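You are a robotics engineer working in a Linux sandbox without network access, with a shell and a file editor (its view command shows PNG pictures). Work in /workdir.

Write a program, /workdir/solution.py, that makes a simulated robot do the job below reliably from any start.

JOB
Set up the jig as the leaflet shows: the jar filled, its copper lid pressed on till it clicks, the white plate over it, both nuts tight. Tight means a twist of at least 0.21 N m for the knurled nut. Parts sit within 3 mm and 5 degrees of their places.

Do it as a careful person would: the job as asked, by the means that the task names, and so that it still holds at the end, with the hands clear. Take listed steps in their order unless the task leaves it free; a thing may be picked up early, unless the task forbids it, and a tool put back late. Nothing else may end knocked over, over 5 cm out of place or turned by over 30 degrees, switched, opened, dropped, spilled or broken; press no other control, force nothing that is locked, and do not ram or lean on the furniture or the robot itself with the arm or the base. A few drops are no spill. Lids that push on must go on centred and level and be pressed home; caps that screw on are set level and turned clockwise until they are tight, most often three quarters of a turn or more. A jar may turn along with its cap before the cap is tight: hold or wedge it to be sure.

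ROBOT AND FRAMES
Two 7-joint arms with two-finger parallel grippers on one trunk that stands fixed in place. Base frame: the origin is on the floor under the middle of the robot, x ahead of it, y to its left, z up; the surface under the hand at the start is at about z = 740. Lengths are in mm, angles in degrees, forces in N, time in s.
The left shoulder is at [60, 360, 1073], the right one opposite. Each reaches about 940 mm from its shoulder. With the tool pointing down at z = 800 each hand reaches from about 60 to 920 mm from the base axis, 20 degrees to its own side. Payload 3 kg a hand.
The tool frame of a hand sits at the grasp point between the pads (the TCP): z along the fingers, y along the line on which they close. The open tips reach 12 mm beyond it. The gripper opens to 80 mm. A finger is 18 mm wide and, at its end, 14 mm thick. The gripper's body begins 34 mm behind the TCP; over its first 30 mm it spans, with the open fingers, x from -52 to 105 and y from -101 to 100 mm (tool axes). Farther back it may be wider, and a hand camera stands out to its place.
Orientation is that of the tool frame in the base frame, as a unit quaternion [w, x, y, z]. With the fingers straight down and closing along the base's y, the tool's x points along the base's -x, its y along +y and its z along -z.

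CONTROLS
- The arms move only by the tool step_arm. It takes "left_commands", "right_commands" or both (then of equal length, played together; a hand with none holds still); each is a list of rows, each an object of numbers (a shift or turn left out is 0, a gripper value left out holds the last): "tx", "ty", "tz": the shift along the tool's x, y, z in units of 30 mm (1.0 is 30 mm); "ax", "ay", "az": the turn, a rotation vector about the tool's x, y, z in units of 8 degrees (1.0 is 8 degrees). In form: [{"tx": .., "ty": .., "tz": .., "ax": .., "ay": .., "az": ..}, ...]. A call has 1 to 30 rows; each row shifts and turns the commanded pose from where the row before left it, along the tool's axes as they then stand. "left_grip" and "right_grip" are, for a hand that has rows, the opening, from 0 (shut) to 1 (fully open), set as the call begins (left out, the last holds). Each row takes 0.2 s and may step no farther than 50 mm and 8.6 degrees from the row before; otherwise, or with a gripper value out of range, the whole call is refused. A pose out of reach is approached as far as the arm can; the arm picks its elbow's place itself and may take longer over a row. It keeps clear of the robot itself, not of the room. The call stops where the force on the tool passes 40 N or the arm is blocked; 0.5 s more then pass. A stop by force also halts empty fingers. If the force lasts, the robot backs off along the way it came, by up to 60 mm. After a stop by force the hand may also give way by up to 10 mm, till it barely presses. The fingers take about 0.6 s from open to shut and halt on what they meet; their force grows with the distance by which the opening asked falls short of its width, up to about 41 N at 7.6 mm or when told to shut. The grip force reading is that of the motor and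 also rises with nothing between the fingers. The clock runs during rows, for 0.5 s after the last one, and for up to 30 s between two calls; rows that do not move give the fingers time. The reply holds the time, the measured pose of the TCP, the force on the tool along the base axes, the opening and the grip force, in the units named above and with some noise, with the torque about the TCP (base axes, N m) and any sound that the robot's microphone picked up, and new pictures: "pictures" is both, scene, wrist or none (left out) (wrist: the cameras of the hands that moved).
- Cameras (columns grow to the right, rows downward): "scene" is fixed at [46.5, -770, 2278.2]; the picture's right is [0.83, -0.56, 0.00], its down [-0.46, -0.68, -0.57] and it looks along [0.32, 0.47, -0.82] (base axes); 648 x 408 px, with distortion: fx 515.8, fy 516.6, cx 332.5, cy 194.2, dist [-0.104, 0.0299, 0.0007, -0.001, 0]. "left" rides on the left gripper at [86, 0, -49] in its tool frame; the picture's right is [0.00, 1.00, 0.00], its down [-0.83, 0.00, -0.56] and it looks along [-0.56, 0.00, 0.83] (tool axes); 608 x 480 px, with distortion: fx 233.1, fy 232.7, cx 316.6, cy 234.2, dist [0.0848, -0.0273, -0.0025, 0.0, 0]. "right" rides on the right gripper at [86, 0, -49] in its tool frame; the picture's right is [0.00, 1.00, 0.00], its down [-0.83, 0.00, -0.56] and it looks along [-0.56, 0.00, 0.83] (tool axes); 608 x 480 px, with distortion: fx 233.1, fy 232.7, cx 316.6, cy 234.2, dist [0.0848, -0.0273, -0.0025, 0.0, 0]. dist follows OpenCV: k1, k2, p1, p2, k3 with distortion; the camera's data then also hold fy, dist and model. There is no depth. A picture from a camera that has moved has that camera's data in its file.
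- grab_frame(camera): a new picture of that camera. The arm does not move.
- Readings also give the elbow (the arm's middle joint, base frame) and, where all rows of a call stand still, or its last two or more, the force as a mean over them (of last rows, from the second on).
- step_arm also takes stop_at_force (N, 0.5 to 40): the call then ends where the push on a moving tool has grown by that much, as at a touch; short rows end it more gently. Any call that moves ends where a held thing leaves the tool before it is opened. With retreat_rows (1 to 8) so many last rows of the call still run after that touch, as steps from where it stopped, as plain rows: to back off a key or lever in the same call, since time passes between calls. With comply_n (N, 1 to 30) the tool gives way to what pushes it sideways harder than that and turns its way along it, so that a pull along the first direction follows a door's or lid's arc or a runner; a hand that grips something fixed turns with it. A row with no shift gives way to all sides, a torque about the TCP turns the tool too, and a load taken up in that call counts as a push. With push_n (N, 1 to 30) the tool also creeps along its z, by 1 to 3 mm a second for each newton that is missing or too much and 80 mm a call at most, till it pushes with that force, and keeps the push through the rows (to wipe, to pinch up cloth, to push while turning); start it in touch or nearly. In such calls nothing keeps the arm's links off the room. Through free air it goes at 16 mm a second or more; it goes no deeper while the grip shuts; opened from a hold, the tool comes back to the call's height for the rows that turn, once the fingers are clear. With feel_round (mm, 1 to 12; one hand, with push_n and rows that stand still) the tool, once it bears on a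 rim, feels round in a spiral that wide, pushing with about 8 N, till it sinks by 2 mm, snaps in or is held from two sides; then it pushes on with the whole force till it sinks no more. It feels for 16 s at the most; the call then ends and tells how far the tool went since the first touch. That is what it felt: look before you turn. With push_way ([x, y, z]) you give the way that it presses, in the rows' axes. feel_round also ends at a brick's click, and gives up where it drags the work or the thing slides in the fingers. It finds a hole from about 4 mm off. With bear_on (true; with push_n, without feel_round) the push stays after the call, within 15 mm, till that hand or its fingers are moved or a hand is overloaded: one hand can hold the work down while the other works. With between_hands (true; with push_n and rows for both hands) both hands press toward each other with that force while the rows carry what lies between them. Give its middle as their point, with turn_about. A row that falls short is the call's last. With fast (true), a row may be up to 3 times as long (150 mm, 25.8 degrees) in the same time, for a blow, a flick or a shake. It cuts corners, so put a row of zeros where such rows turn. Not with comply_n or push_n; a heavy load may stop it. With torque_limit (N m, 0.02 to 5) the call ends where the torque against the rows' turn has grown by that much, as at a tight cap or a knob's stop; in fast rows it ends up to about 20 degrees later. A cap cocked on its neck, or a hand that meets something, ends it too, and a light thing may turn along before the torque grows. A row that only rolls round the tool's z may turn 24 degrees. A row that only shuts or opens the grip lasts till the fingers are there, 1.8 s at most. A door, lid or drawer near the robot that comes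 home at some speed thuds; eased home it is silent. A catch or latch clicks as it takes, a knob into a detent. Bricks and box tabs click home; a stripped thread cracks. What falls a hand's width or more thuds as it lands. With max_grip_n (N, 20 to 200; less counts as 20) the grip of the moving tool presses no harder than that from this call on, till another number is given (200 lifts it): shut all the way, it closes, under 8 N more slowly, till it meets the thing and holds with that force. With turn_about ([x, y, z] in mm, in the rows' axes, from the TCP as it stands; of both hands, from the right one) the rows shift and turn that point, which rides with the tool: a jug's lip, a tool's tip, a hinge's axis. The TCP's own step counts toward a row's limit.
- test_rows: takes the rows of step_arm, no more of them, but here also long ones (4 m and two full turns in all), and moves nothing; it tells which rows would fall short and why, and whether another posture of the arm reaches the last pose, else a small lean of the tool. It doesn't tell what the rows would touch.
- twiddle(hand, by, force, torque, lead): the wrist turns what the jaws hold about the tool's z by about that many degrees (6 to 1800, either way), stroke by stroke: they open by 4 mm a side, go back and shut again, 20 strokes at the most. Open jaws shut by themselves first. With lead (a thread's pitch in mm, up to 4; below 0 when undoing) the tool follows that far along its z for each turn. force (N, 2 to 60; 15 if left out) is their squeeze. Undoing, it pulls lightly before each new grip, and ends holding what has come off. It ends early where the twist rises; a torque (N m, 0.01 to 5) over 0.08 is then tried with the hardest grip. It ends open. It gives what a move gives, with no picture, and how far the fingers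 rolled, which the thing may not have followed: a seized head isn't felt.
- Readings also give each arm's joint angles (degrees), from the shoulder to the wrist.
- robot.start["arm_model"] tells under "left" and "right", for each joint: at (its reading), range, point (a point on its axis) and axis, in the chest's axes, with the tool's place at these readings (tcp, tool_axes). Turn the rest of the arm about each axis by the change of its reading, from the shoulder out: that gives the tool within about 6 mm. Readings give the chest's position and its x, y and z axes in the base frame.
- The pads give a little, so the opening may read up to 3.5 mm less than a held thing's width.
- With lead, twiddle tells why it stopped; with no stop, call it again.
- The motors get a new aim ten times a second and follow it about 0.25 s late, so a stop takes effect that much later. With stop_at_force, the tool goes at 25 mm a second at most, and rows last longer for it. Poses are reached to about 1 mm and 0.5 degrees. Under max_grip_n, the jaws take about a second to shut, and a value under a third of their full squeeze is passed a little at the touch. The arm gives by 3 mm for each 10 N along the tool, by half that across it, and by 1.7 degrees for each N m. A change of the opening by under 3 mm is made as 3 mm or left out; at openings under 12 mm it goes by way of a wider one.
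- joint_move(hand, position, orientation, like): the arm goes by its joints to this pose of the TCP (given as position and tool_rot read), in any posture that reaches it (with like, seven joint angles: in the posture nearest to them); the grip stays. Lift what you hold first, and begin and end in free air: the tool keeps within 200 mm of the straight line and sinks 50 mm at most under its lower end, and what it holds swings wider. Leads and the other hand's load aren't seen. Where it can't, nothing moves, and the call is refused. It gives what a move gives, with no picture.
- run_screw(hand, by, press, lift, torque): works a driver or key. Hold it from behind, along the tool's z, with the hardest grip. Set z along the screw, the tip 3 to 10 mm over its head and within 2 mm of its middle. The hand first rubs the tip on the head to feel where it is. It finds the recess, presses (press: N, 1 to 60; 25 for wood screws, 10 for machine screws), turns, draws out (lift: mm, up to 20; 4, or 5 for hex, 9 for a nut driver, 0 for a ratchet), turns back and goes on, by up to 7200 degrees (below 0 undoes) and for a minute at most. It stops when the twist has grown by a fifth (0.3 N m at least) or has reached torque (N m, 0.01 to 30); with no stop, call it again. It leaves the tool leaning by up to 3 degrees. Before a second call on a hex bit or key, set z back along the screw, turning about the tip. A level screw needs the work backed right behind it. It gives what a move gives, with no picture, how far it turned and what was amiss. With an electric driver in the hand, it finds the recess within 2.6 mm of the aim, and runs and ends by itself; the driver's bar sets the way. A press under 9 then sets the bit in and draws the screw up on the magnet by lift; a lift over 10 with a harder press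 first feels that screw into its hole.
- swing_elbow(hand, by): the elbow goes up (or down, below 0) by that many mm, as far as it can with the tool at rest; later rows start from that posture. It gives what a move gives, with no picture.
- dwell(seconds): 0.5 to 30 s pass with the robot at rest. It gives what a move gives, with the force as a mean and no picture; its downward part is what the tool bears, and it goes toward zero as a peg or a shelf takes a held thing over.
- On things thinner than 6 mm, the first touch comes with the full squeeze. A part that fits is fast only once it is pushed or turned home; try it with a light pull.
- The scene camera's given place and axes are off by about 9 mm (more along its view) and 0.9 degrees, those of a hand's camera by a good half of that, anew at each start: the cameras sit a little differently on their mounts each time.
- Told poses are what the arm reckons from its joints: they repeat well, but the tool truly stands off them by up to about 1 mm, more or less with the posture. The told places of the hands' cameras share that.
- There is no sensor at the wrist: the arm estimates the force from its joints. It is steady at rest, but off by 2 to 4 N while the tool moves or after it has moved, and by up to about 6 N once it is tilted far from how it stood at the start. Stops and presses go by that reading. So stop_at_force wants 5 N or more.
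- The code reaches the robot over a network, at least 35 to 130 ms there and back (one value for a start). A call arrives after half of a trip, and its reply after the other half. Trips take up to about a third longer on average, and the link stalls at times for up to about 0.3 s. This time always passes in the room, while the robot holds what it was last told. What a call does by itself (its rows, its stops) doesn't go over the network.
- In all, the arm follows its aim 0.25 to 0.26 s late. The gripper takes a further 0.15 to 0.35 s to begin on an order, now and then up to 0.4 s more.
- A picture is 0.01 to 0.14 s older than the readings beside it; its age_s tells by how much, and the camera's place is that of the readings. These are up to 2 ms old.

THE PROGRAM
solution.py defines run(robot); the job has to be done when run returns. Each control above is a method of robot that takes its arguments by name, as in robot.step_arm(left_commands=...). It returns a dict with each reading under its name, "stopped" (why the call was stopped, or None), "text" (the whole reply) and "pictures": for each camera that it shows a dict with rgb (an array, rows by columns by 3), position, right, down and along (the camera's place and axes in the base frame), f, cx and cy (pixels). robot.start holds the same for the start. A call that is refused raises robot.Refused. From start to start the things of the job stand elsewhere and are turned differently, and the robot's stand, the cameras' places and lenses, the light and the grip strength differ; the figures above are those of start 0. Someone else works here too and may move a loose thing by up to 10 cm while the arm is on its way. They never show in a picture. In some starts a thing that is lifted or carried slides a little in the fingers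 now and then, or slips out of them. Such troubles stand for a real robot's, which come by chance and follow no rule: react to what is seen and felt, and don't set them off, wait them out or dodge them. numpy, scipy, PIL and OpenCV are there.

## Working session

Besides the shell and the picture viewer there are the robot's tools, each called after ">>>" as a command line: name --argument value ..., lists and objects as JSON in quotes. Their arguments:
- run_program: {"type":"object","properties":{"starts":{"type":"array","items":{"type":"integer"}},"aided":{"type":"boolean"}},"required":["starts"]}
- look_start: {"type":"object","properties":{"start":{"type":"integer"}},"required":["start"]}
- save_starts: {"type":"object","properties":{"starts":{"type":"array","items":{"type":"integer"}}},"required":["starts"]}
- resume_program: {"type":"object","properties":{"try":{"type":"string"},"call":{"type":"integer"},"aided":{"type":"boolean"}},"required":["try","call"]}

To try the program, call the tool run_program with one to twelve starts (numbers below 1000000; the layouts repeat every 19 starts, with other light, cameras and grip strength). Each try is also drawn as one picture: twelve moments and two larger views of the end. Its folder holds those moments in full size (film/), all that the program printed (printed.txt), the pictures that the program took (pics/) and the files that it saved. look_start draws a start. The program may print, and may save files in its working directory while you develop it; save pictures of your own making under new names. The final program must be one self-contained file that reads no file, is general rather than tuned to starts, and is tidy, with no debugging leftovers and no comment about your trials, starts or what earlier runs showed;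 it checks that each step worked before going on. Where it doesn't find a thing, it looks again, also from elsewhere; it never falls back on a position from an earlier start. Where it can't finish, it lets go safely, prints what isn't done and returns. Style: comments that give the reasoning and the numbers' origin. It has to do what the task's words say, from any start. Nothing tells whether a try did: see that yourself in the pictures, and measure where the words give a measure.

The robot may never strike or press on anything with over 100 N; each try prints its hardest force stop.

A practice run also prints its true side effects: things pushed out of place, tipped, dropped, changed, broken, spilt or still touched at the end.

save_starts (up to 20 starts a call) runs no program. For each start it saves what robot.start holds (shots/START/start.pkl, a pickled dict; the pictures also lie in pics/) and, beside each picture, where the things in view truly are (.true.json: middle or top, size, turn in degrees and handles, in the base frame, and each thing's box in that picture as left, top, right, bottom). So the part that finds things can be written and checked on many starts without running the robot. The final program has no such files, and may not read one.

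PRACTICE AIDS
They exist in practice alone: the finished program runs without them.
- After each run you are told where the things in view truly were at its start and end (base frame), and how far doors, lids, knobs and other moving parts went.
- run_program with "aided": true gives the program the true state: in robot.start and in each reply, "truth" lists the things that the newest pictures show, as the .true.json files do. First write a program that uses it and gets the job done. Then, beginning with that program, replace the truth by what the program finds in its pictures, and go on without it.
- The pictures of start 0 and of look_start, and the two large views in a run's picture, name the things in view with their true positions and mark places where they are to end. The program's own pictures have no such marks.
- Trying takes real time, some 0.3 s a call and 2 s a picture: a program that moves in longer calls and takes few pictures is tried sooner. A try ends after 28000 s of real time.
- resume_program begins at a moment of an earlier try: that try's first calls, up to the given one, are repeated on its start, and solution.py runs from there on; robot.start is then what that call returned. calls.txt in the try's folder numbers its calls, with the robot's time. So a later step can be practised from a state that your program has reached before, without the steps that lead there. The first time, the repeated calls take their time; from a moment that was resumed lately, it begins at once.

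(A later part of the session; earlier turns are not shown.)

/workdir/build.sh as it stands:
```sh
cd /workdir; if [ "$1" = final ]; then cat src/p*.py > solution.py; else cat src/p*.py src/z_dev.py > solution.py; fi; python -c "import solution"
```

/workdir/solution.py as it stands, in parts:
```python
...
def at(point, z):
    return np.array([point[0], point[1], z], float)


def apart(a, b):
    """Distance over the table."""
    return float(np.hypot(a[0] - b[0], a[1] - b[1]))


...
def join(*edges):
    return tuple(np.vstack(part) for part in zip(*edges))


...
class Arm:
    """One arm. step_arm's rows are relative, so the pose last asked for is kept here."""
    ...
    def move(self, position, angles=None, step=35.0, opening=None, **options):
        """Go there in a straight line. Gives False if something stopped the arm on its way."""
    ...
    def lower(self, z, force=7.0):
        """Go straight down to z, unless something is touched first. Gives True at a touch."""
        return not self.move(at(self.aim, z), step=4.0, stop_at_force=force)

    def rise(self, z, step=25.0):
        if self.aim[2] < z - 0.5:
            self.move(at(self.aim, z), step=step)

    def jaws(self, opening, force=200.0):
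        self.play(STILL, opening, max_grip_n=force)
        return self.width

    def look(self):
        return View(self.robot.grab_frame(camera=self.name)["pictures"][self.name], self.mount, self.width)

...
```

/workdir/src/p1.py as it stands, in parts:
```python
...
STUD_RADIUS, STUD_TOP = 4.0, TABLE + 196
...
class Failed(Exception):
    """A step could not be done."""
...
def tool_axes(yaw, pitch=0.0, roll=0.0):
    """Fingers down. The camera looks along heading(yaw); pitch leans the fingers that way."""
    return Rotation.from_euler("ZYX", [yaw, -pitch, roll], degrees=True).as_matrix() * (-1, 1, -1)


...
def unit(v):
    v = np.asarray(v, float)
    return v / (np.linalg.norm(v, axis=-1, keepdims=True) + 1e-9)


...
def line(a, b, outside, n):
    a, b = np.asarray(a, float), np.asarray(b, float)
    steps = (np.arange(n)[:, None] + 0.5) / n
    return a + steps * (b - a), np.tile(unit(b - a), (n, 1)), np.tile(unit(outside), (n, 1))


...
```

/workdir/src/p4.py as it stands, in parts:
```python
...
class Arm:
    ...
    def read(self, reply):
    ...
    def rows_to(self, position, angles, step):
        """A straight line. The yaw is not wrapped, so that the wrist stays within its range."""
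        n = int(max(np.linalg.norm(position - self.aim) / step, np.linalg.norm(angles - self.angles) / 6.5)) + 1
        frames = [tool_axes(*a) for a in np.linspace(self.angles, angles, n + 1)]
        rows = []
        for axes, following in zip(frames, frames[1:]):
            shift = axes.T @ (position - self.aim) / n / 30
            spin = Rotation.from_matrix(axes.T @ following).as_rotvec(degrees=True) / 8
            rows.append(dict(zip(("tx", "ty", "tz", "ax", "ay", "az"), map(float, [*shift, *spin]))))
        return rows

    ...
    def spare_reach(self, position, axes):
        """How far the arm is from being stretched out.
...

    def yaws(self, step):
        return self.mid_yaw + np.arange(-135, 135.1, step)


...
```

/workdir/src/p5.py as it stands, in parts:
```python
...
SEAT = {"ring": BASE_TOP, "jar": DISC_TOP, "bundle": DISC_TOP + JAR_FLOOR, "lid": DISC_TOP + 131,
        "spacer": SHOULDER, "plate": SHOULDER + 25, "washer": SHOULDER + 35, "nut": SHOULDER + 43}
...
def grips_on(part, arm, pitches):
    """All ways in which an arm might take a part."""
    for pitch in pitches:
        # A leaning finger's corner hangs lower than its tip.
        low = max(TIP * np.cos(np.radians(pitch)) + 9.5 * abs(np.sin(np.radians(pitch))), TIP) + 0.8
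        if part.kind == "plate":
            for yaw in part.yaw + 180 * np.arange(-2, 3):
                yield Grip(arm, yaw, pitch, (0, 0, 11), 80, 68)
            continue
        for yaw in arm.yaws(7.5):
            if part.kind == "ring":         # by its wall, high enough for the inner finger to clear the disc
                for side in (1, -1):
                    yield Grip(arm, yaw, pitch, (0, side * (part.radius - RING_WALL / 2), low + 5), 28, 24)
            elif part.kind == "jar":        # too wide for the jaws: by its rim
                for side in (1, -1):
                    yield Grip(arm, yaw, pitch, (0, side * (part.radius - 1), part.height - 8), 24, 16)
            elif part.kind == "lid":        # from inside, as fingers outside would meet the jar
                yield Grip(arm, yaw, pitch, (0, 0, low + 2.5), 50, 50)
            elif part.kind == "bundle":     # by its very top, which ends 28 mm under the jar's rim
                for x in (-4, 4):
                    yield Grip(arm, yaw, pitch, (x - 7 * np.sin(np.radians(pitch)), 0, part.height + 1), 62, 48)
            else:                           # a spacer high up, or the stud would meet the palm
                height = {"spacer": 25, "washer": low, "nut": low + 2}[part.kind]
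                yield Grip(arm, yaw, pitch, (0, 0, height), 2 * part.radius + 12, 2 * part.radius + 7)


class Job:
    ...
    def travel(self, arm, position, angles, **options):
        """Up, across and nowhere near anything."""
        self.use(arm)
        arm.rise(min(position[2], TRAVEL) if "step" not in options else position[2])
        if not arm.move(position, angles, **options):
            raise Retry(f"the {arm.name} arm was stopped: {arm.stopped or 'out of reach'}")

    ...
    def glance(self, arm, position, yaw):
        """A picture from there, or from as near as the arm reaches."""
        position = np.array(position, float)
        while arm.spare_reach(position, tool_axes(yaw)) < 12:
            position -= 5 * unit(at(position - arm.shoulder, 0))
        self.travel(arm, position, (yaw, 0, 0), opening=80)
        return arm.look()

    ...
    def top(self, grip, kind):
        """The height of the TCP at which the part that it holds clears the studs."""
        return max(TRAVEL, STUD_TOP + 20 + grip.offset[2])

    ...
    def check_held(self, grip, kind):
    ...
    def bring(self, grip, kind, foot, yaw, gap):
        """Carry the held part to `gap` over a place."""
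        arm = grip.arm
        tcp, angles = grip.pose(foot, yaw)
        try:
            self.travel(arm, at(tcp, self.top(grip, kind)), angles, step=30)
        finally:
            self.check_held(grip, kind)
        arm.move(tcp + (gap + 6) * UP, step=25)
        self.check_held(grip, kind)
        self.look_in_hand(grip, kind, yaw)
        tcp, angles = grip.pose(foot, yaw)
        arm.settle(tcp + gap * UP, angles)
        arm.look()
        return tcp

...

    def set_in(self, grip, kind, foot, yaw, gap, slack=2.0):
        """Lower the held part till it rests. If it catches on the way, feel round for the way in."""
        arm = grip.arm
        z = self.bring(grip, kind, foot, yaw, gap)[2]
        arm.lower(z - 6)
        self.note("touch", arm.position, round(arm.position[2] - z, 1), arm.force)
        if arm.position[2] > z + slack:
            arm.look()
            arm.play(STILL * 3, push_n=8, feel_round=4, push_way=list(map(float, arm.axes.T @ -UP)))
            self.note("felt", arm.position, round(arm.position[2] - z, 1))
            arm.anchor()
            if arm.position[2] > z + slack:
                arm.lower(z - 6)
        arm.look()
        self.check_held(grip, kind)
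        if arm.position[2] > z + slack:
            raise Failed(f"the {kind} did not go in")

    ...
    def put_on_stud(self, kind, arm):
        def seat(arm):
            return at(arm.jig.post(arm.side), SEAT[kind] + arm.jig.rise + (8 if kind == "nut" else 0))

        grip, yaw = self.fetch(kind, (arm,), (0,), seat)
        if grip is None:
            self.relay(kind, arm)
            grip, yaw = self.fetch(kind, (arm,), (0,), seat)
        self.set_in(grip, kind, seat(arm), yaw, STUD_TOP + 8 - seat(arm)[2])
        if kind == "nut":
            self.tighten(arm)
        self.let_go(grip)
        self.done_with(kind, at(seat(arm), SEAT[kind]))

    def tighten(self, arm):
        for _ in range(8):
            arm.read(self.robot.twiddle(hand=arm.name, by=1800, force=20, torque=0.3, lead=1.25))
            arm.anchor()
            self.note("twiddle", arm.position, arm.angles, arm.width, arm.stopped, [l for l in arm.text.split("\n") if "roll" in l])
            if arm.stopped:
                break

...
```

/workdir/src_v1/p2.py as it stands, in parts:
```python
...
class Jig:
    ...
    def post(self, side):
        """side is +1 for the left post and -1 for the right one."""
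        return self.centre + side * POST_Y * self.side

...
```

```bash
cd /workdir && sed -n '/== bundle 2/,$p' runs/015_start4/log.txt | cut -c1-420 | head -24; echo; sed -n '/== bundle 1/,$p' runs/015_start0/log.txt | grep -v " look " | cut -c1-150 | head -90
```

```text
141 == bundle 2
141 plan bundle at (630, 462) 18.0 -15.0 -10 [  5.2   0.  111. ] -40.93923976287351 14
143 look 0 [630.5 462.2 740.6] 0.76 0.76
149 look 1 [630.6 462.1 740.6] 0.76 0.76
      151 true bundle in tool [-4.9 -2.  56.1] tilt 0 w 61.6 at [631. 460. 795.]
151 look 2 [630.6 462.2 740.6] 0.7 0.47
154 grip 42.9 [635.5 460.8 851.3] [-1.   0.6  0.2] [ 0.   0.2 -0.2]
      155 true bundle in tool [-5.4  0.1 56.2] tilt 0 w 42.9 at [631. 462. 795.]
      157 true bundle in tool [-5.5 -0.1 56.2] tilt 0 w 42.9 at [631. 462. 816.]
      158 ['heard: thud', 'stopped in row 8 (left hand): the held thing left the tool']
160 slipped 0.0 [ 635.6  461.1 1066.8] 20.0, -352.9, 1396.8]|left joints allow a turn about the tool's z of: [190.0, -140.0]|chest position: [0.1, -0.1, 1073.1]|chest axes: [[1.0, 0.0, 0.0], [0.0, 1.0, 0.0], [0.0, 0.0, 1.0]]|heard: thud|stopped in row 8 (left hand): the held thing left the tool; the commanded pose is now the measured one
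Traceback (most recent call last):
  File "solution.py", line 1362, in run
    job.run()
    ~~~~~~~^^
  File "solution.py", line 1316, in run
    step()
    ~~~~^^
  File "solution.py", line 1246, in put_bundle
    self.pick(part, grip)
    ~~~~~~~~~^^^^^^^^^^^^
  File "solution.py", line 1082, in pick
    self.check_held(grip, kind)
    ~~~~~~~~~~~~~~~^^^^^^^^^^^^

107 == bundle 1
107 plan bundle at (592, 374) 14.1 -15.0 -18 [  6.2   0.  111. ] -139.17588980746768 8
      116 true bundle in tool [-12.4  -0.8  54.2] tilt 0 w 61.6 at [593. 373. 795.]
119 grip 43.2 [599.5 373.1 850.5] [-1.9 -0.9 -0.8] [ 0.2 -0.3 -0.1]
      120 true bundle in tool [-11.   -0.9  54.8] tilt 1 w 43.2 at [593. 374. 795.]
      122 true bundle in tool [-11.1  -0.9  54.8] tilt 1 w 43.2 at [593. 374. 815.]
      124 true bundle in tool [-10.4  -0.1  54.3] tilt 1 w 43.2 at [ 593.  374. 1011.]
      127 true bundle in tool [-10.6  -0.1  55.1] tilt 1 w 42.8 at [762.  71. 966.]
127 in hand [ 3.1 -2.   0.6] [ 2.1 -1.8] 0.63 centre [-10.1  -1.6  54.5]
      132 true bundle in tool [-10.7  -0.3  55. ] tilt 1 w 42.8 at [762.  71. 962.]
134 touch 6.6 [761.6  70.2 760.5]
      135 true bundle in tool [-10.5  -1.1  54.9] tilt 1 w 42.8 at [762.  72. 822.]
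141 == bundle 2
141 plan bundle at (672, 379) 17.9 -15.0 -10 [  5.2   0.  111. ] -41.175889807467684 14
      149 true bundle in tool [-4.4 -1.7 55.7] tilt 0 w 61.6 at [672. 378. 795.]
154 grip 42.4 [677.3 377.8 850.7] [-1.2  0.8 -1.7] [ 0.  -0.3  0.1]
      155 true bundle in tool [-4.4 -0.6 55.8] tilt 1 w 42.4 at [672. 379. 795.]
      157 true bundle in tool [-4.9 -0.5 55. ] tilt 1 w 42.4 at [672. 379. 815.]
      159 true bundle in tool [-4.5 -1.4 54.8] tilt 1 w 42.4 at [ 672.  377. 1011.]
      162 true bundle in tool [-4.5 -0.3 55.2] tilt 1 w 42.4 at [719.  68. 966.]
162 in hand [ 3.1 -0.7 -0. ] [1.7 3.1] 0.69 centre [-4.1 -0.  55.4]
      167 true bundle in tool [-5.4 -0.7 54.6] tilt 1 w 42.4 at [719.  69. 962.]
169 touch 12.5 [717.9  70.3 760.5]
      170 true bundle in tool [-5.2 -0.6 55.5] tilt 1 w 42.4 at [719.  69. 828.]
176 == bundle 3
176 plan bundle at (798, 407) 18.8 -82.5 -18 [  6.2   0.  111. ] 77.82411019253226 12
      186 true bundle in tool [-13.2   1.3  54. ] tilt 0 w 62.0 at [798. 405. 795.]
191 grip 42.4 [796.9 400.  851.4] [-1.6  0.5 -1.1] [ 0.2 -0.2  0. ]
      192 true bundle in tool [-12.9   0.8  55.1] tilt 1 w 42.4 at [797. 405. 795.]
      194 true bundle in tool [-12.6   1.   54. ] tilt 1 w 42.4 at [797. 405. 816.]
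      196 true bundle in tool [-12.6   0.4  54.9] tilt 1 w 42.4 at [ 796.  405. 1011.]
      197 ['left hand out of reach, approached as far as the arm can: row 7 (row 7: the arm is stretched; short by 14.0 mm and 6.0 degrees)']
197 PRINT bundle 3: the left arm was stopped: out of reach; trying again
      216 ['heard: thud']
223 plan bundle at (546, 388) 18.7 -15.0 -18 [  6.2   0.  111. ] 77.82411019253226 12
      233 true bundle in tool [-12.9  -0.7  54.2] tilt 0 w 61.6 at [547. 387. 795.]
238 grip 43.2 [552.4 387.2 850.6] [-2.7 -0.7  0.7] [ 0.2 -0.5  0. ]
      239 true bundle in tool [-11.9  -0.6  54.6] tilt 1 w 43.2 at [547. 388. 795.]
      241 true bundle in tool [-11.6  -1.   53.8] tilt 1 w 43.2 at [546. 387. 816.]
      243 true bundle in tool [-11.2  -0.7  53.7] tilt 1 w 43.2 at [ 546.  387. 1012.]
      246 true bundle in tool [-12.   -1.1  55.1] tilt 1 w 42.8 at [740.  27. 966.]
246 in hand [ 1.1 -0.8  0.2] [-3.  -0.1] 0.71 centre [-13.4  -0.2  54.1]
      251 true bundle in tool [-12.3  -0.5  54.6] tilt 1 w 42.8 at [741.  27. 962.]
253 touch 9.9 [739.6  27.2 760.5]
      254 true bundle in tool [-12.   -0.7  55. ] tilt 1 w 42.8 at [741.  27. 825.]
260 == the lid
260 plan lid at (599, 222) left 4.6 -22.5 0 [ 0.   0.  15.3] -37.5
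      267 true lid in tool [-0.  -2.  52.8] tilt 0 w 50.0 at [598. 219. 747.]
      269 true lid in tool [ 0.4 -1.9  8.8] tilt 0 w 50.0 at [598. 219. 747.]
270 grip 71.2 [599.1 220.6 755.7] [-1.9  0.8  0.4] [-0.  -0.4  0.2]
      271 true lid in tool [0.2 0.4 8.7] tilt 0 w 71.2 at [599. 221. 747.]
      273 true lid in tool [0.3 0.1 9.2] tilt 0 w 71.2 at [599. 221. 767.]
      275 true lid in tool [0.8 0.6 9.2] tilt 0 w 71.2 at [599. 222. 963.]
      278 true lid in tool [ 0.5 -0.2  8.9] tilt 0 w 71.2 at [740.  52. 923.]
278 in hand [ 1.4  1.1 -1.4] [ 0.  -0.7] 0.85 centre [1.5 1.  7.1]
      281 true lid in tool [-0.1 -0.   8.6] tilt 0 w 71.2 at [740.  51. 916.]
282 touch [739.8  50.9 912. ] 9.0 [-1.   0.8  0.4]
      283 true lid in tool [ 0.7 -0.4  9. ] tilt 0 w 71.2 at [739.  51. 903.]
      284 ['the left tool went since the first touch: [0.2, -1.9, -7.9]', 'stopped in row 3 (left hand): it sank and bears again, or is held from two 
284 felt [740.1  49.  903.9] 0.9
      285 true lid in tool [0.1 0.  8.9] tilt 0 w 71.2 at [740.  49. 895.]
      286 ['heard: snap']
286 push [740.8  48.4 902.4] [-5.6  3.3 21.7]
      290 true lid in tool [ 0.2 -1.8 64.2] tilt 0 w 50.4 at [739.  48. 894.]
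290 == the right spacer
290 relay spacer at (756, -94) right 15.4 120.0 25
      299 true spacer in tool [ 42.1 -33.1  44.1] tilt 0 w 31.6 at [795. -95. 752.]
      299 true spacer in tool [23.   0.9 53. ] tilt 0 w 31.6 at [755. -94. 752.]
      301 true spacer in tool [ 23.3 -32.2   3. ] tilt 0 w 31.6 at [795. -95. 752.]
      301 true spacer in tool [ 4.3  1.8 12. ] tilt 0 w 31.6 at [755. -94. 752.]
304 grip 18.8 [755.6 -93.3 765.1] [-2.2 -0.4 -2.5] [0.2 0.1 0.1]
      305 true spacer in tool [ 24.7 -33.3   3.1] tilt 0 w 18.8 at [795. -95. 752.]
      305 true spacer in tool [ 5.9  0.1 10.6] tilt 0 w 18.8 at [756. -94. 753.]
      307 true spacer in tool [ 32.7 -33.8  20.3] tilt 0 w 18.8 at [795. -95. 752.]
      307 true spacer in tool [ 5.3  0.3 10.9] tilt 0 w 18.8 at [755. -94. 772.]
      309 true spacer in tool [ 5.5  0.5 10.4] tilt 0 w 18.8 at [755. -94. 968.]
      312 true spacer in tool [ 5.7  0.5 10.7] tilt 0 w 18.8 at [590.  50. 770.]
312 in hand [-2.8 -0.2  1.4] [ 0.3 -0.7] 0.92 centre [ 2.4 -0.2 12.3]
      317 true spacer in tool [ 6.4  0.  10.9] tilt 0 w 18.8 at [589.  49. 764.]
318 touch [590.7  50.2 765. ] 0.4 [0.3 1.1 0. ]
      319 true spacer in tool [ 5.7  0.  10.6] tilt 0 w 18.8 at [590.  50. 753.]
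Traceback (most recent call last):
  File "solution.py", line 1362, in run
    job.run()
    ~~~~~~~^^
  File "solution.py", line 1316, in run
    step()
    ~~~~^^
  File "solution.py", line 1306, in <lambda>
    steps += [(f"the {arm.name} {kind}", lambda k=kind, a=arm: self.put_on_stud(k, a)) for arm in (self.right, self.left)]
```

```bash
cd /workdir && sed -n '1,/== bundle 2/p' runs/015_start4/log.txt | grep -v " look " | cut -c1-130; grep -A3 "^15[5-8]" runs/015_start4/calls.txt | cut -c1-200 | head -8
```

```text
0 == finding the jig and the parts
38 == the ring
38 plan ring at (828, -140) right 6.5 82.5 18 [ 0.  61.4 20.1] 45.0
      48 true ring in tool [  3.8 -63.5   8.9] tilt 0 w 27.7 at [ 829. -141.  749.]
52 grip 10.9 [ 767.5 -132.9  759.8] [ 1.9 -0.7  2.9] [-0.2  0.2 -0. ]
      53 true ring in tool [  2.9 -62.   10.4] tilt 0 w 10.9 at [ 829. -141.  749.]
      55 true ring in tool [  1.6 -61.9  10.7] tilt 0 w 10.9 at [ 829. -139.  769.]
      57 true ring in tool [  2.4 -61.5  11. ] tilt 0 w 10.9 at [ 828. -139.  965.]
      60 true ring in tool [  1.5 -61.4  11.6] tilt 0 w 10.9 at [740.  52. 780.]
60 in hand [-2.1  0.4  1.8] [ 0.3 -0.2] 0.82 centre [  0.6 -61.   12.9]
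      65 true ring in tool [  1.2 -61.8  10.9] tilt 0 w 10.9 at [738.  50. 776.]
66 touch [694.1  92.2 771.6] -0.5 [0.4 1.3 2.3]
      67 true ring in tool [  1.1 -61.6  10.6] tilt 0 w 10.9 at [739.  50. 761.]
71 == the jar
71 plan jar at (813, 289) left 0.2 -52.5 0 [  0.  -53.5 134. ] -64.43923976287351
      80 true jar in tool [-0.8 52.8 65.3] tilt 0 w 24.2 at [814. 287. 811.]
85 grip 1.6 [770.5 255.9 875.6] [ 0.7 -0.6  0.3] [-0.   0.3 -0.3]
      86 true jar in tool [ 0.5 52.2 64.8] tilt 0 w 1.6 at [812. 288. 811.]
      88 true jar in tool [ 0.1 52.8 64.3] tilt 0 w 1.6 at [812. 288. 831.]
      90 true jar in tool [ 0.3 52.6 64.9] tilt 0 w 1.6 at [ 811.  289. 1024.]
      93 true jar in tool [ 0.5 53.  64.8] tilt 1 w 1.6 at [739.  52. 857.]
93 in hand [ 0.8 -0.9  0.4] [-0.4  0.3] 0.6 centre [ 1.2 53.2 63.2]
      98 true jar in tool [ 0.6 52.8 64.5] tilt 0 w 1.6 at [739.  51. 852.]
99 touch [692.3  27.9 891.4] 1.4 [-0.3 -0.3  0.6]
      100 true jar in tool [ 0.  52.4 64.9] tilt 0 w 1.6 at [740.  51. 827.]
104 == bundle 1
104 plan bundle at (707, 469) 14.1 -15.0 -18 [  6.2   0.  111. ] -138.9392397628735 8
      114 true bundle in tool [-12.6  -1.   54.5] tilt 0 w 62.0 at [708. 466. 795.]
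119 grip 42.1 [713.2 466.6 851.1] [-0.8  2.  -0.7] [-0.3  0.2 -0.1]
      120 true bundle in tool [-12.5  -0.6  54.9] tilt 1 w 42.1 at [708. 467. 795.]
      122 true bundle in tool [-12.8  -0.2  54.3] tilt 1 w 42.1 at [709. 467. 815.]
      124 true bundle in tool [-12.3  -0.2  55.3] tilt 1 w 42.1 at [ 708.  468. 1010.]
      127 true bundle in tool [-13.3   0.1  59.1] tilt 0 w 41.7 at [762.  71. 964.]
127 in hand [ 3.  -2.6  1.9] [ 2.2 -1.5] 0.72 centre [-11.1  -2.   55.9]
      132 true bundle in tool [-13.1  -0.4  58.5] tilt 1 w 41.7 at [761.  71. 957.]
134 touch 6.2 [761.1  71.  760.3]
      135 true bundle in tool [-14.1   0.   58.7] tilt 1 w 41.7 at [761.  71. 817.]
141 == bundle 2
155 210.6 s grab_frame
156 211.8 s step_arm
157 211.9 s grab_frame
158 214.2 s step_arm
159 214.4 s grab_frame
160 214.5 s grab_frame
161 215.9 s step_arm
```

```bash
cd /workdir && mkdir -p exp && cat > exp/slip.py <<'EOF'

np.set_printoptions(suppress=True, precision=1, linewidth=200)
def run(robot):
    L=[]
    class Spy:
        def __init__(s): s.start=robot.start; s.rep=None
        def __getattr__(s,n):
            def f(**k):
                s.rep=getattr(robot,n)(**k); return s.rep
            return f
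    R=Spy(); arm=Arm(R,'left')
    B=[np.array(t['centre'],float) for t in robot.start['truth'] if 'bundle' in t['name']]
    for rep in range(6):
        i=rep%len(B); c=B[i]
        arm.move(at(c,960),(0,0,0),opening=80); arm.look()
        c=min([np.array(t['centre'],float) for t in R.rep['truth'] if 'bundle' in t['name']],key=lambda p:apart(p,c)); B[i]=c
        if c[2]<790: L.append(f'{rep} lying'); continue
        arm.move(at(c,960)); arm.move(at(c,825),opening=60); arm.jaws(0,20 if rep<3 else 200); arm.look()
        last=None;t0=R.rep.get('time_s')
        path=[at(c,825+h) for h in range(10,200,20)]+[at(c,1020)+(0,-d,0) for d in list(range(30,300,40))+list(range(260,-1,-65))]+[at(c,830)]
        for k,p in enumerate(path):
            arm.move(p,step=20); txt=[l for l in arm.text.split('\n') if 'heard' in l or 'stopped' in l]; t=R.rep['time_s']
            if k%2==0 or txt: arm.look()
            th=min([t for t in R.rep['truth'] if 'bundle' in t['name']],key=lambda t:np.linalg.norm(np.array(t['centre'])-arm.position))
            o=(np.array(th['centre'])-arm.position)@arm.axes
            if (k%2==0 and (last is None or np.linalg.norm(o-last)>2)) or txt:
                L.append(f"{rep} k{k} t{t:.0f} z{arm.position[2]-825:.0f} dy{arm.position[1]-c[1]:.0f} {o} tilt {th['tilt']} w{arm.width} {[x[:60] for x in txt]}"); last=o
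            if arm.width<30: break
        else: arm.lower(815)
        arm.jaws(70); arm.rise(960)
    open('log.txt','w').write('\n'.join(L))
EOF
cat src/p[1-4].py exp/slip.py > solution.py
```

```text
(no output)
```

>>> run_program --starts '[4,1,2,3,5,6]' --aided true

```text
start 4: the program ran to its end; ended at 233 s after 264 calls; force stops 0; side effects: none; picture: runs/016_start4/film.png
truly, at the start (base frame, mm): nest ring middle [829.0, -141.0, 749.0], turned -109.0 degrees; sample jar middle [814.0, 287.0, 811.0], turned -78.0 degrees; white hold-down plate middle [603.0, -188.0, 759.0], turned -87.0 degrees; sample bundle middle [631.0, 460.0, 795.0], turned -101.0 degrees; sample bundle middle [708.0, 466.0, 795.0], turned -87.0 degrees; sample bundle middle [817.0, 430.0, 795.0], turned -25.0 degrees; black spacer middle [651.0, -25.0, 752.0], turned -70.0 degrees; thick washer middle [736.0, -267.0, 744.0], turned -80.0 degrees; black spacer middle [669.0, -159.0, 752.0], turned -89.0 degrees; thick washer middle [687.0, -259.0, 744.0], turned -93.0 degrees; copper sample lid middle [647.0, 327.0, 747.0], turned -61.0 degrees; knurled nut middle [881.0, -288.0, 748.0], turned -99.0 degrees; knurled nut middle [804.0, -273.0, 748.0], turned -59.0 degrees; plate rest middle [603.0, -188.0, 747.0], turned -87.0 degrees
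truly, at the end (base frame, mm): nest ring middle [829.0, -141.0, 749.0], turned -109.0 degrees; sample jar middle [816.0, 280.0, 811.0], turned -78.0 degrees; white hold-down plate middle [603.0, -188.0, 759.0], turned -87.0 degrees; sample bundle middle [628.0, 457.0, 795.0], turned -105.0 degrees; sample bundle middle [708.0, 462.0, 795.0], turned -87.0 degrees; sample bundle middle [814.0, 419.0, 795.0], turned -20.0 degrees; black spacer middle [651.0, -25.0, 752.0], turned -70.0 degrees; thick washer middle [736.0, -267.0, 744.0], turned -80.0 degrees; black spacer middle [669.0, -159.0, 752.0], turned -89.0 degrees; thick washer middle [687.0, -259.0, 744.0], turned -93.0 degrees; copper sample lid middle [647.0, 327.0, 747.0], turned -61.0 degrees; knurled nut middle [881.0, -288.0, 748.0], turned -99.0 degrees; knurled nut middle [804.0, -273.0, 748.0], turned -59.0 degrees; plate rest middle [603.0, -188.0, 747.0], turned -87.0 degrees

start 1: the program ran to its end; ended at 176 s after 196 calls; force stops 0; side effects: none; picture: runs/016_start1/film.png
truly, at the start (base frame, mm): nest ring middle [810.0, -155.0, 749.0], turned -86.0 degrees; sample jar middle [801.0, 234.0, 811.0], turned -65.0 degrees; white hold-down plate middle [597.0, -220.0, 759.0], turned -79.0 degrees; sample bundle middle [631.0, 399.0, 795.0], turned -124.0 degrees; sample bundle middle [715.0, 376.0, 795.0], turned -60.0 degrees; sample bundle middle [922.0, 371.0, 795.0], turned -25.0 degrees; black spacer middle [652.0, -16.0, 752.0], turned -77.0 degrees; thick washer middle [683.0, -289.0, 744.0], turned -87.0 degrees; black spacer middle [708.0, -120.0, 752.0], turned -92.0 degrees; thick washer middle [704.0, -355.0, 744.0], turned -60.0 degrees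; copper sample lid middle [634.0, 245.0, 747.0], turned -97.0 degrees; knurled nut middle [741.0, -300.0, 748.0], turned -55.0 degrees; knurled nut middle [894.0, -308.0, 748.0], turned -90.0 degrees; plate rest middle [597.0, -220.0, 747.0], turned -79.0 degrees
truly, at the end (base frame, mm): nest ring middle [810.0, -155.0, 749.0], turned -86.0 degrees; sample jar middle [801.0, 234.0, 811.0], turned -65.0 degrees; white hold-down plate middle [597.0, -220.0, 759.0], turned -79.0 degrees; sample bundle middle [631.0, 400.0, 795.0], turned -125.0 degrees; sample bundle middle [714.0, 375.0, 795.0], turned -60.0 degrees; sample bundle middle [922.0, 371.0, 795.0], turned -25.0 degrees; black spacer middle [652.0, -16.0, 752.0], turned -77.0 degrees; thick washer middle [683.0, -289.0, 744.0], turned -87.0 degrees; black spacer middle [708.0, -120.0, 752.0], turned -92.0 degrees; thick washer middle [704.0, -355.0, 744.0], turned -60.0 degrees; copper sample lid middle [634.0, 245.0, 747.0], turned -97.0 degrees; knurled nut middle [741.0, -300.0, 748.0], turned -55.0 degrees; knurled nut middle [894.0, -308.0, 748.0], turned -90.0 degrees; plate rest middle [597.0, -220.0, 747.0], turned -79.0 degrees

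start 2: the program ran to its end; ended at 120 s after 135 calls; force stops 0; side effects: none; picture: runs/016_start2/film.png
truly, at the start (base frame, mm): nest ring middle [828.0, -162.0, 749.0], turned -99.0 degrees; sample jar middle [797.0, 249.0, 811.0], turned -75.0 degrees; white hold-down plate middle [577.0, -127.0, 759.0], turned -87.0 degrees; sample bundle middle [621.0, 377.0, 795.0], turned -92.0 degrees; sample bundle middle [641.0, 447.0, 795.0], turned -86.0 degrees; sample bundle middle [718.0, 457.0, 795.0], turned -27.0 degrees; black spacer middle [650.0, -78.0, 752.0], turned -102.0 degrees; thick washer middle [655.0, -257.0, 744.0], turned -108.0 degrees; black spacer middle [712.0, -127.0, 752.0], turned -58.0 degrees; thick washer middle [811.0, -306.0, 744.0], turned -86.0 degrees; copper sample lid middle [606.0, 211.0, 747.0], turned -94.0 degrees; knurled nut middle [735.0, -326.0, 748.0], turned -84.0 degrees; knurled nut middle [857.0, -311.0, 748.0], turned -80.0 degrees; plate rest middle [577.0, -127.0, 747.0], turned -87.0 degrees
truly, at the end (base frame, mm): nest ring middle [828.0, -162.0, 749.0], turned -99.0 degrees; sample jar middle [797.0, 249.0, 811.0], turned -75.0 degrees; white hold-down plate middle [577.0, -127.0, 759.0], turned -87.0 degrees; sample bundle middle [583.0, 457.0, 762.0], turned -147.0 degrees; sample bundle middle [670.0, 502.0, 762.0], turned -27.0 degrees; sample bundle middle [717.0, 457.0, 795.0], turned -27.0 degrees; black spacer middle [650.0, -78.0, 752.0], turned -102.0 degrees; thick washer middle [655.0, -257.0, 744.0], turned -108.0 degrees; black spacer middle [712.0, -127.0, 752.0], turned -58.0 degrees; thick washer middle [811.0, -306.0, 744.0], turned -86.0 degrees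; copper sample lid middle [606.0, 211.0, 747.0], turned -94.0 degrees; knurled nut middle [735.0, -326.0, 748.0], turned -84.0 degrees; knurled nut middle [857.0, -311.0, 748.0], turned -80.0 degrees; plate rest middle [577.0, -127.0, 747.0], turned -87.0 degrees

start 3: the program ran to its end; ended at 243 s after 264 calls; force stops 2, the hardest at 40 N; side effects: none; picture: runs/016_start3/film.png
truly, at the start (base frame, mm): nest ring middle [834.0, -143.0, 749.0], turned -84.0 degrees; sample jar middle [791.0, 254.0, 811.0], turned -91.0 degrees; white hold-down plate middle [618.0, -278.0, 759.0], turned -84.0 degrees; sample bundle middle [631.0, 451.0, 795.0], turned -116.0 degrees; sample bundle middle [716.0, 381.0, 795.0], turned -76.0 degrees; sample bundle middle [811.0, 361.0, 795.0], turned -78.0 degrees; black spacer middle [617.0, -85.0, 752.0], turned -61.0 degrees; thick washer middle [729.0, -200.0, 744.0], turned -94.0 degrees; black spacer middle [569.0, -84.0, 752.0], turned -72.0 degrees; thick washer middle [732.0, -369.0, 744.0], turned -75.0 degrees; copper sample lid middle [608.0, 241.0, 747.0], turned -106.0 degrees; knurled nut middle [770.0, -252.0, 748.0], turned -73.0 degrees; knurled nut middle [786.0, -341.0, 748.0], turned -123.0 degrees; plate rest middle [618.0, -278.0, 747.0], turned -84.0 degrees
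truly, at the end (base frame, mm): nest ring middle [834.0, -143.0, 749.0], turned -84.0 degrees; sample jar middle [792.0, 236.0, 811.0], turned -91.0 degrees; white hold-down plate middle [618.0, -278.0, 759.0], turned -84.0 degrees; sample bundle middle [631.0, 450.0, 795.0], turned -115.0 degrees; sample bundle middle [716.0, 380.0, 795.0], turned -75.0 degrees; sample bundle middle [810.0, 358.0, 795.0], turned -76.0 degrees; black spacer middle [617.0, -85.0, 752.0], turned -61.0 degrees; thick washer middle [729.0, -200.0, 744.0], turned -94.0 degrees; black spacer middle [569.0, -84.0, 752.0], turned -72.0 degrees; thick washer middle [732.0, -369.0, 744.0], turned -75.0 degrees; copper sample lid middle [608.0, 241.0, 747.0], turned -106.0 degrees; knurled nut middle [770.0, -252.0, 748.0], turned -73.0 degrees; knurled nut middle [786.0, -341.0, 748.0], turned -123.0 degrees; leaflet middle [1063.0, 57.0, 873.0], turned -88.0 degrees; plate rest middle [618.0, -278.0, 747.0], turned -84.0 degrees

start 5: the program ran to its end; ended at 243 s after 264 calls; force stops 1, the hardest at 40 N; side effects: none; picture: runs/016_start5/film.png
truly, at the start (base frame, mm): nest ring middle [809.0, -205.0, 749.0], turned -88.0 degrees; sample jar middle [794.0, 259.0, 811.0], turned -68.0 degrees; white hold-down plate middle [615.0, -253.0, 759.0], turned -89.0 degrees; sample bundle middle [594.0, 379.0, 795.0], turned -130.0 degrees; sample bundle middle [679.0, 434.0, 795.0], turned -70.0 degrees; sample bundle middle [840.0, 394.0, 795.0], turned -59.0 degrees; black spacer middle [614.0, -95.0, 752.0], turned -91.0 degrees; thick washer middle [703.0, -244.0, 744.0], turned -75.0 degrees; black spacer middle [683.0, -158.0, 752.0], turned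 -78.0 degrees; thick washer middle [696.0, -334.0, 744.0], turned -95.0 degrees; copper sample lid middle [621.0, 214.0, 747.0], turned -75.0 degrees; knurled nut middle [749.0, -349.0, 748.0], turned -104.0 degrees; knurled nut middle [933.0, -261.0, 748.0], turned -113.0 degrees; plate rest middle [615.0, -253.0, 747.0], turned -89.0 degrees
truly, at the end (base frame, mm): nest ring middle [809.0, -205.0, 749.0], turned -88.0 degrees; sample jar middle [786.0, 243.0, 811.0], turned -70.0 degrees; white hold-down plate middle [615.0, -253.0, 759.0], turned -89.0 degrees; sample bundle middle [594.0, 379.0, 795.0], turned -131.0 degrees; sample bundle middle [678.0, 435.0, 795.0], turned -71.0 degrees; sample bundle middle [837.0, 394.0, 795.0], turned -59.0 degrees; black spacer middle [614.0, -95.0, 752.0], turned -91.0 degrees; thick washer middle [703.0, -244.0, 744.0], turned -75.0 degrees; black spacer middle [683.0, -158.0, 752.0], turned -78.0 degrees; thick washer middle [696.0, -334.0, 744.0], turned -95.0 degrees; copper sample lid middle [621.0, 214.0, 747.0], turned -75.0 degrees; knurled nut middle [749.0, -349.0, 748.0], turned -104.0 degrees; knurled nut middle [933.0, -261.0, 748.0], turned -113.0 degrees; plate rest middle [615.0, -253.0, 747.0], turned -89.0 degrees

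start 6: the program ran to its end; ended at 167 s after 196 calls; force stops 0; side effects: none; picture: runs/016_start6/film.png
truly, at the start (base frame, mm): nest ring middle [797.0, -173.0, 749.0], turned -82.0 degrees; sample jar middle [806.0, 258.0, 811.0], turned -53.0 degrees; white hold-down plate middle [600.0, -182.0, 759.0], turned -93.0 degrees; sample bundle middle [607.0, 441.0, 795.0], turned -86.0 degrees; sample bundle middle [707.0, 401.0, 795.0], turned -92.0 degrees; sample bundle middle [884.0, 424.0, 795.0], turned -79.0 degrees; black spacer middle [677.0, -149.0, 752.0], turned -120.0 degrees; thick washer middle [665.0, -283.0, 744.0], turned -79.0 degrees; black spacer middle [695.0, -228.0, 752.0], turned -91.0 degrees; thick washer middle [779.0, -363.0, 744.0], turned -85.0 degrees; copper sample lid middle [648.0, 303.0, 747.0], turned -92.0 degrees; knurled nut middle [756.0, -311.0, 748.0], turned -84.0 degrees; knurled nut middle [847.0, -347.0, 748.0], turned -79.0 degrees; plate rest middle [600.0, -182.0, 747.0], turned -93.0 degrees
truly, at the end (base frame, mm): nest ring middle [797.0, -173.0, 749.0], turned -82.0 degrees; sample jar middle [806.0, 258.0, 811.0], turned -53.0 degrees; white hold-down plate middle [600.0, -182.0, 759.0], turned -93.0 degrees; sample bundle middle [607.0, 440.0, 795.0], turned -85.0 degrees; sample bundle middle [708.0, 400.0, 795.0], turned -93.0 degrees; sample bundle middle [884.0, 424.0, 795.0], turned -79.0 degrees; black spacer middle [677.0, -149.0, 752.0], turned -120.0 degrees; thick washer middle [665.0, -283.0, 744.0], turned -79.0 degrees; black spacer middle [695.0, -228.0, 752.0], turned -91.0 degrees; thick washer middle [779.0, -363.0, 744.0], turned -85.0 degrees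; copper sample lid middle [648.0, 303.0, 747.0], turned -92.0 degrees; knurled nut middle [756.0, -311.0, 748.0], turned -84.0 degrees; knurled nut middle [847.0, -347.0, 748.0], turned -79.0 degrees; plate rest middle [600.0, -182.0, 747.0], turned -93.0 degrees; leaflet middle [1067.0, 86.0, 873.0], turned -107.0 degrees
```

```bash
cd /workdir && for s in 4 1 2 3 5 6; do echo "-- $s"; cut -c1-170 runs/016_start$s/log.txt | grep -v " k0 " | head -20; done
```

```text
-- 4
-- 1
-- 2
0 k21 t33 z195 dy0 [-97.8  80.1 224.2] tilt 0 w28.1 ['heard: thud', 'stopped in row 4 (left hand): the held thing left the tool; ']
1 lying
2 k22 t71 z6 dy-0 [-0.5  0.4 31.6] tilt 0 w43.5 []
3 lying
4 lying
-- 3
2 k22 t117 z22 dy0 [ 2.2  0.4 52. ] tilt 0 w42.1 ['stopped in row 10 (left hand): the force on the tool passed ']
-- 5
-- 6
```

```bash
cd /workdir && python - <<'EOF'
def sub(f,a,b,n=1):
    s=open(f).read(); assert s.count(a)>=1,(f,a); open(f,'w').write(s.replace(a,b) if n==0 else s.replace(a,b,n))
f='src/p4.py'
sub(f,'''        """A straight line. The yaw is not wrapped, so that the wrist stays within its range."""''','''        """A straight line, bent toward the shoulder where it leaves the arm's reach.

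        The yaw is not wrapped, so that the wrist stays within its range.
        """''')
sub(f,'''        rows = []
        for axes, following in zip(frames, frames[1:]):
            shift = axes.T @ (position - self.aim) / n / 30
''','''        points, rows = np.linspace(self.aim, position, n + 1), []
        for i in range(1, n):
            points[i] = self.within_reach(points[i], frames[i], 4)
        for axes, following, way in zip(frames, frames[1:], np.diff(points, axis=0)):
            shift = axes.T @ way / 30
''')
sub(f,'''    def yaws(self''','''    def within_reach(self, position, axes, spare):
        position = np.array(position, float)
        while self.spare_reach(position, axes) < spare:
            position -= 2 * unit(at(position - self.shoulder, 0))
        return position

    def yaws(self''')
f='src/p5.py'
sub(f,'''        position = np.array(position, float)
        while arm.spare_reach(position, tool_axes(yaw)) < 12:
            position -= 5 * unit(at(position - arm.shoulder, 0))
        self.travel(arm, position,''','''        self.travel(arm, arm.within_reach(position, tool_axes(yaw), 12),''')
sub(f,'''            else:                           # a spacer high up, or the stud would meet the palm
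                height = {"spacer": 25, "washer": low, "nut": low + 2}[part.kind]
''','''            else:
                height = {"spacer": 19, "washer": low, "nut": low + 2}[part.kind]
''')
sub(f,'''            return at(arm.jig.post(arm.side), SEAT[kind] + arm.jig.rise + (8 if kind == "nut" else 0))
''','''            return at(arm.jig.post(arm.side), SEAT[kind] + arm.jig.rise + {"nut": 8, "spacer": 11}.get(kind, 0))
''')
sub(f,'''        self.set_in(grip, kind, seat(arm), yaw, STUD_TOP + 8 - seat(arm)[2])
''','''        self.set_in(grip, kind, seat(arm), yaw, STUD_TOP + 8 - seat(arm)[2], over=0 if kind == "spacer" else 6)
''')
sub(f,'yaw, gap, slack=2.0):','yaw, gap, slack=2.0, over=6):')
sub(f,'arm.lower(z - 6)','arm.lower(z - over)',0)
sub(f,'''        self.check_held(grip, kind)
        if arm.position[2] > z + slack:
            raise''','''        self.check_held(grip, kind)
        if arm.position[2] > z + slack:
            arm.rise(arm.aim[2] + 10)
            raise''')
sub(f,'''            self.travel(arm, at(tcp, self.top(grip, kind)), angles, step=30)
        finally:
            self.check_held(grip, kind)
''','''            self.travel(arm, at(tcp, self.top(grip, kind)), angles, step=30)
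        except Retry as e:
            self.check_held(grip, kind)
            raise Failed(str(e))
''')
sub(f,'''            arm.read(self.robot.twiddle(''','''            arm.read(self.robot.twiddle(''')
EOF
sh build.sh
```

```text
(no output)
```

>>> run_program --starts '[0,7,13,14]' --aided true

```text
start 0: the program ran to its end; ended at 252 s after 194 calls; force stops 0; side effects: none; picture: runs/017_start0/film.png
truly, at the start (base frame, mm): nest ring middle [847.0, -197.0, 749.0], turned -87.0 degrees; sample jar middle [804.0, 288.0, 811.0], turned -93.0 degrees; white hold-down plate middle [623.0, -185.0, 759.0], turned -87.0 degrees; sample bundle middle [593.0, 373.0, 795.0], turned -76.0 degrees; sample bundle middle [672.0, 378.0, 795.0], turned -93.0 degrees; sample bundle middle [798.0, 405.0, 795.0], turned -75.0 degrees; black spacer middle [795.0, -95.0, 752.0], turned -103.0 degrees; thick washer middle [739.0, -190.0, 744.0], turned -121.0 degrees; black spacer middle [755.0, -94.0, 752.0], turned -112.0 degrees; thick washer middle [719.0, -311.0, 744.0], turned -70.0 degrees; copper sample lid middle [598.0, 219.0, 747.0], turned -93.0 degrees; knurled nut middle [771.0, -340.0, 748.0], turned -84.0 degrees; knurled nut middle [823.0, -324.0, 748.0], turned -81.0 degrees; plate rest middle [623.0, -185.0, 747.0], turned -87.0 degrees
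truly, at the end (base frame, mm): nest ring middle [740.0, 50.0, 761.0], turned -107.0 degrees; sample jar middle [739.0, 52.0, 827.0], turned -91.0 degrees; white hold-down plate middle [623.0, -185.0, 759.0], turned -87.0 degrees; sample bundle middle [717.0, 69.0, 815.0], turned -103.0 degrees; sample bundle middle [762.0, 71.0, 815.0], turned 141.0 degrees; sample bundle middle [714.0, 358.0, 762.0], turned -68.0 degrees; black spacer middle [795.0, -95.0, 752.0], turned -103.0 degrees; thick washer middle [739.0, -190.0, 744.0], turned -121.0 degrees; black spacer middle [755.0, -94.0, 752.0], turned -112.0 degrees; thick washer middle [719.0, -311.0, 744.0], turned -70.0 degrees; copper sample lid middle [598.0, 219.0, 747.0], turned -93.0 degrees; knurled nut middle [771.0, -340.0, 748.0], turned -84.0 degrees; knurled nut middle [823.0, -324.0, 748.0], turned -81.0 degrees; plate rest middle [623.0, -185.0, 747.0], turned -87.0 degrees
194 e "solution.py", line 1107, in check_held
    raise Failed(f"the {kind} slipped")
<run_path>.Failed: the bundle slipped

start 7: the program ran to its end; ended at 244 s after 188 calls; force stops 0; side effects: none; picture: runs/017_start7/film.png
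truly, at the start (base frame, mm): nest ring middle [837.0, -175.0, 749.0], turned -101.0 degrees; sample jar middle [838.0, 274.0, 811.0], turned -114.0 degrees; white hold-down plate middle [588.0, -194.0, 759.0], turned -84.0 degrees; sample bundle middle [609.0, 387.0, 795.0], turned -147.0 degrees; sample bundle middle [698.0, 463.0, 795.0], turned -68.0 degrees; sample bundle middle [835.0, 440.0, 795.0], turned -83.0 degrees; black spacer middle [651.0, -28.0, 752.0], turned -105.0 degrees; thick washer middle [712.0, -253.0, 744.0], turned -126.0 degrees; black spacer middle [666.0, -161.0, 752.0], turned -109.0 degrees; thick washer middle [638.0, -370.0, 744.0], turned -102.0 degrees; copper sample lid middle [609.0, 200.0, 747.0], turned -80.0 degrees; knurled nut middle [745.0, -341.0, 748.0], turned -76.0 degrees; knurled nut middle [892.0, -290.0, 748.0], turned -79.0 degrees; plate rest middle [588.0, -194.0, 747.0], turned -84.0 degrees
truly, at the end (base frame, mm): nest ring middle [739.0, 50.0, 761.0], turned -128.0 degrees; sample jar middle [738.0, 51.0, 827.0], turned -89.0 degrees; white hold-down plate middle [588.0, -194.0, 759.0], turned -84.0 degrees; sample bundle middle [717.0, 68.0, 815.0], turned -177.0 degrees; sample bundle middle [761.0, 68.0, 815.0], turned 171.0 degrees; sample bundle middle [746.0, 372.0, 762.0], turned -144.0 degrees; black spacer middle [651.0, -28.0, 752.0], turned -105.0 degrees; thick washer middle [712.0, -253.0, 744.0], turned -126.0 degrees; black spacer middle [666.0, -161.0, 752.0], turned -109.0 degrees; thick washer middle [638.0, -370.0, 744.0], turned -102.0 degrees; copper sample lid middle [609.0, 200.0, 747.0], turned -80.0 degrees; knurled nut middle [745.0, -341.0, 748.0], turned -76.0 degrees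; knurled nut middle [892.0, -290.0, 748.0], turned -79.0 degrees; plate rest middle [588.0, -194.0, 747.0], turned -84.0 degrees
188 e "solution.py", line 1107, in check_held
    raise Failed(f"the {kind} slipped")
<run_path>.Failed: the bundle slipped

start 13: the program ran to its end; ended at 508 s after 430 calls; force stops 0; side effects: none; picture: runs/017_start13/film.png
truly, at the start (base frame, mm): nest ring middle [800.0, -178.0, 749.0], turned -104.0 degrees; sample jar middle [804.0, 281.0, 811.0], turned -49.0 degrees; white hold-down plate middle [603.0, -184.0, 759.0], turned -91.0 degrees; sample bundle middle [582.0, 429.0, 795.0], turned -148.0 degrees; sample bundle middle [666.0, 427.0, 795.0], turned -85.0 degrees; sample bundle middle [751.0, 436.0, 795.0], turned -75.0 degrees; black spacer middle [687.0, -138.0, 752.0], turned -61.0 degrees; thick washer middle [676.0, -242.0, 744.0], turned -93.0 degrees; black spacer middle [665.0, -180.0, 752.0], turned -85.0 degrees; thick washer middle [822.0, -330.0, 744.0], turned -74.0 degrees; copper sample lid middle [635.0, 312.0, 747.0], turned -101.0 degrees; knurled nut middle [770.0, -322.0, 748.0], turned -67.0 degrees; knurled nut middle [887.0, -310.0, 748.0], turned -77.0 degrees; plate rest middle [603.0, -184.0, 747.0], turned -91.0 degrees
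truly, at the end (base frame, mm): nest ring middle [741.0, 50.0, 761.0], turned -134.0 degrees; sample jar middle [742.0, 51.0, 827.0], turned -91.0 degrees; white hold-down plate middle [740.0, 50.0, 907.0], turned -90.0 degrees; sample bundle middle [765.0, 70.0, 815.0], turned 86.0 degrees; sample bundle middle [718.0, 68.0, 815.0], turned -110.0 degrees; sample bundle middle [741.0, 26.0, 815.0], turned 49.0 degrees; black spacer middle [741.0, 145.0, 890.0], turned -166.0 degrees; thick washer middle [676.0, -242.0, 744.0], turned -93.0 degrees; thick washer middle [564.0, 50.0, 744.0], turned -89.0 degrees; copper sample lid middle [742.0, 51.0, 894.0], turned -124.0 degrees; knurled nut middle [770.0, -322.0, 748.0], turned -67.0 degrees; knurled nut middle [887.0, -310.0, 748.0], turned -77.0 degrees; plate rest middle [603.0, -184.0, 747.0], turned -91.0 degrees
55 the ring: things round the ring at (800, -178) are not where they were; trying again
430 y", line 1148, in set_in
    arm = grip.arm
          ^^^^^^^^
AttributeError: 'NoneType' object has no attribute 'arm'

start 14: the program ran to its end; ended at 153 s after 107 calls; force stops 0; side effects: jig jar is still touched; picture: runs/017_start14/film.png
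truly, at the start (base frame, mm): nest ring middle [889.0, -194.0, 749.0], turned -72.0 degrees; sample jar middle [834.0, 281.0, 811.0], turned -95.0 degrees; white hold-down plate middle [579.0, -177.0, 759.0], turned -96.0 degrees; sample bundle middle [641.0, 408.0, 795.0], turned -92.0 degrees; sample bundle middle [715.0, 426.0, 795.0], turned -93.0 degrees; sample bundle middle [810.0, 440.0, 795.0], turned -43.0 degrees; black spacer middle [704.0, -141.0, 752.0], turned -106.0 degrees; thick washer middle [714.0, -255.0, 744.0], turned -100.0 degrees; black spacer middle [649.0, -141.0, 752.0], turned -100.0 degrees; thick washer middle [646.0, -353.0, 744.0], turned -73.0 degrees; copper sample lid middle [680.0, 298.0, 747.0], turned -79.0 degrees; knurled nut middle [733.0, -196.0, 748.0], turned -114.0 degrees; knurled nut middle [861.0, -332.0, 748.0], turned -103.0 degrees; plate rest middle [579.0, -177.0, 747.0], turned -96.0 degrees
truly, at the end (base frame, mm): nest ring middle [740.0, 51.0, 761.0], turned -84.0 degrees; sample jar middle [738.0, 50.0, 837.0], turned -88.0 degrees; white hold-down plate middle [579.0, -177.0, 759.0], turned -96.0 degrees; sample bundle middle [641.0, 408.0, 795.0], turned -92.0 degrees; sample bundle middle [715.0, 426.0, 795.0], turned -93.0 degrees; sample bundle middle [810.0, 440.0, 795.0], turned -43.0 degrees; black spacer middle [704.0, -141.0, 752.0], turned -106.0 degrees; thick washer middle [714.0, -255.0, 744.0], turned -100.0 degrees; black spacer middle [649.0, -141.0, 752.0], turned -100.0 degrees; thick washer middle [646.0, -353.0, 744.0], turned -73.0 degrees; copper sample lid middle [680.0, 298.0, 747.0], turned -79.0 degrees; knurled nut middle [733.0, -196.0, 748.0], turned -114.0 degrees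; plate rest middle [579.0, -177.0, 747.0], turned -96.0 degrees; leaflet middle [1055.0, 132.0, 873.0], turned -99.0 degrees
107 lution.py", line 1163, in set_in
    raise Failed(f"the {kind} did not go in")
<run_path>.Failed: the jar did not go in
```

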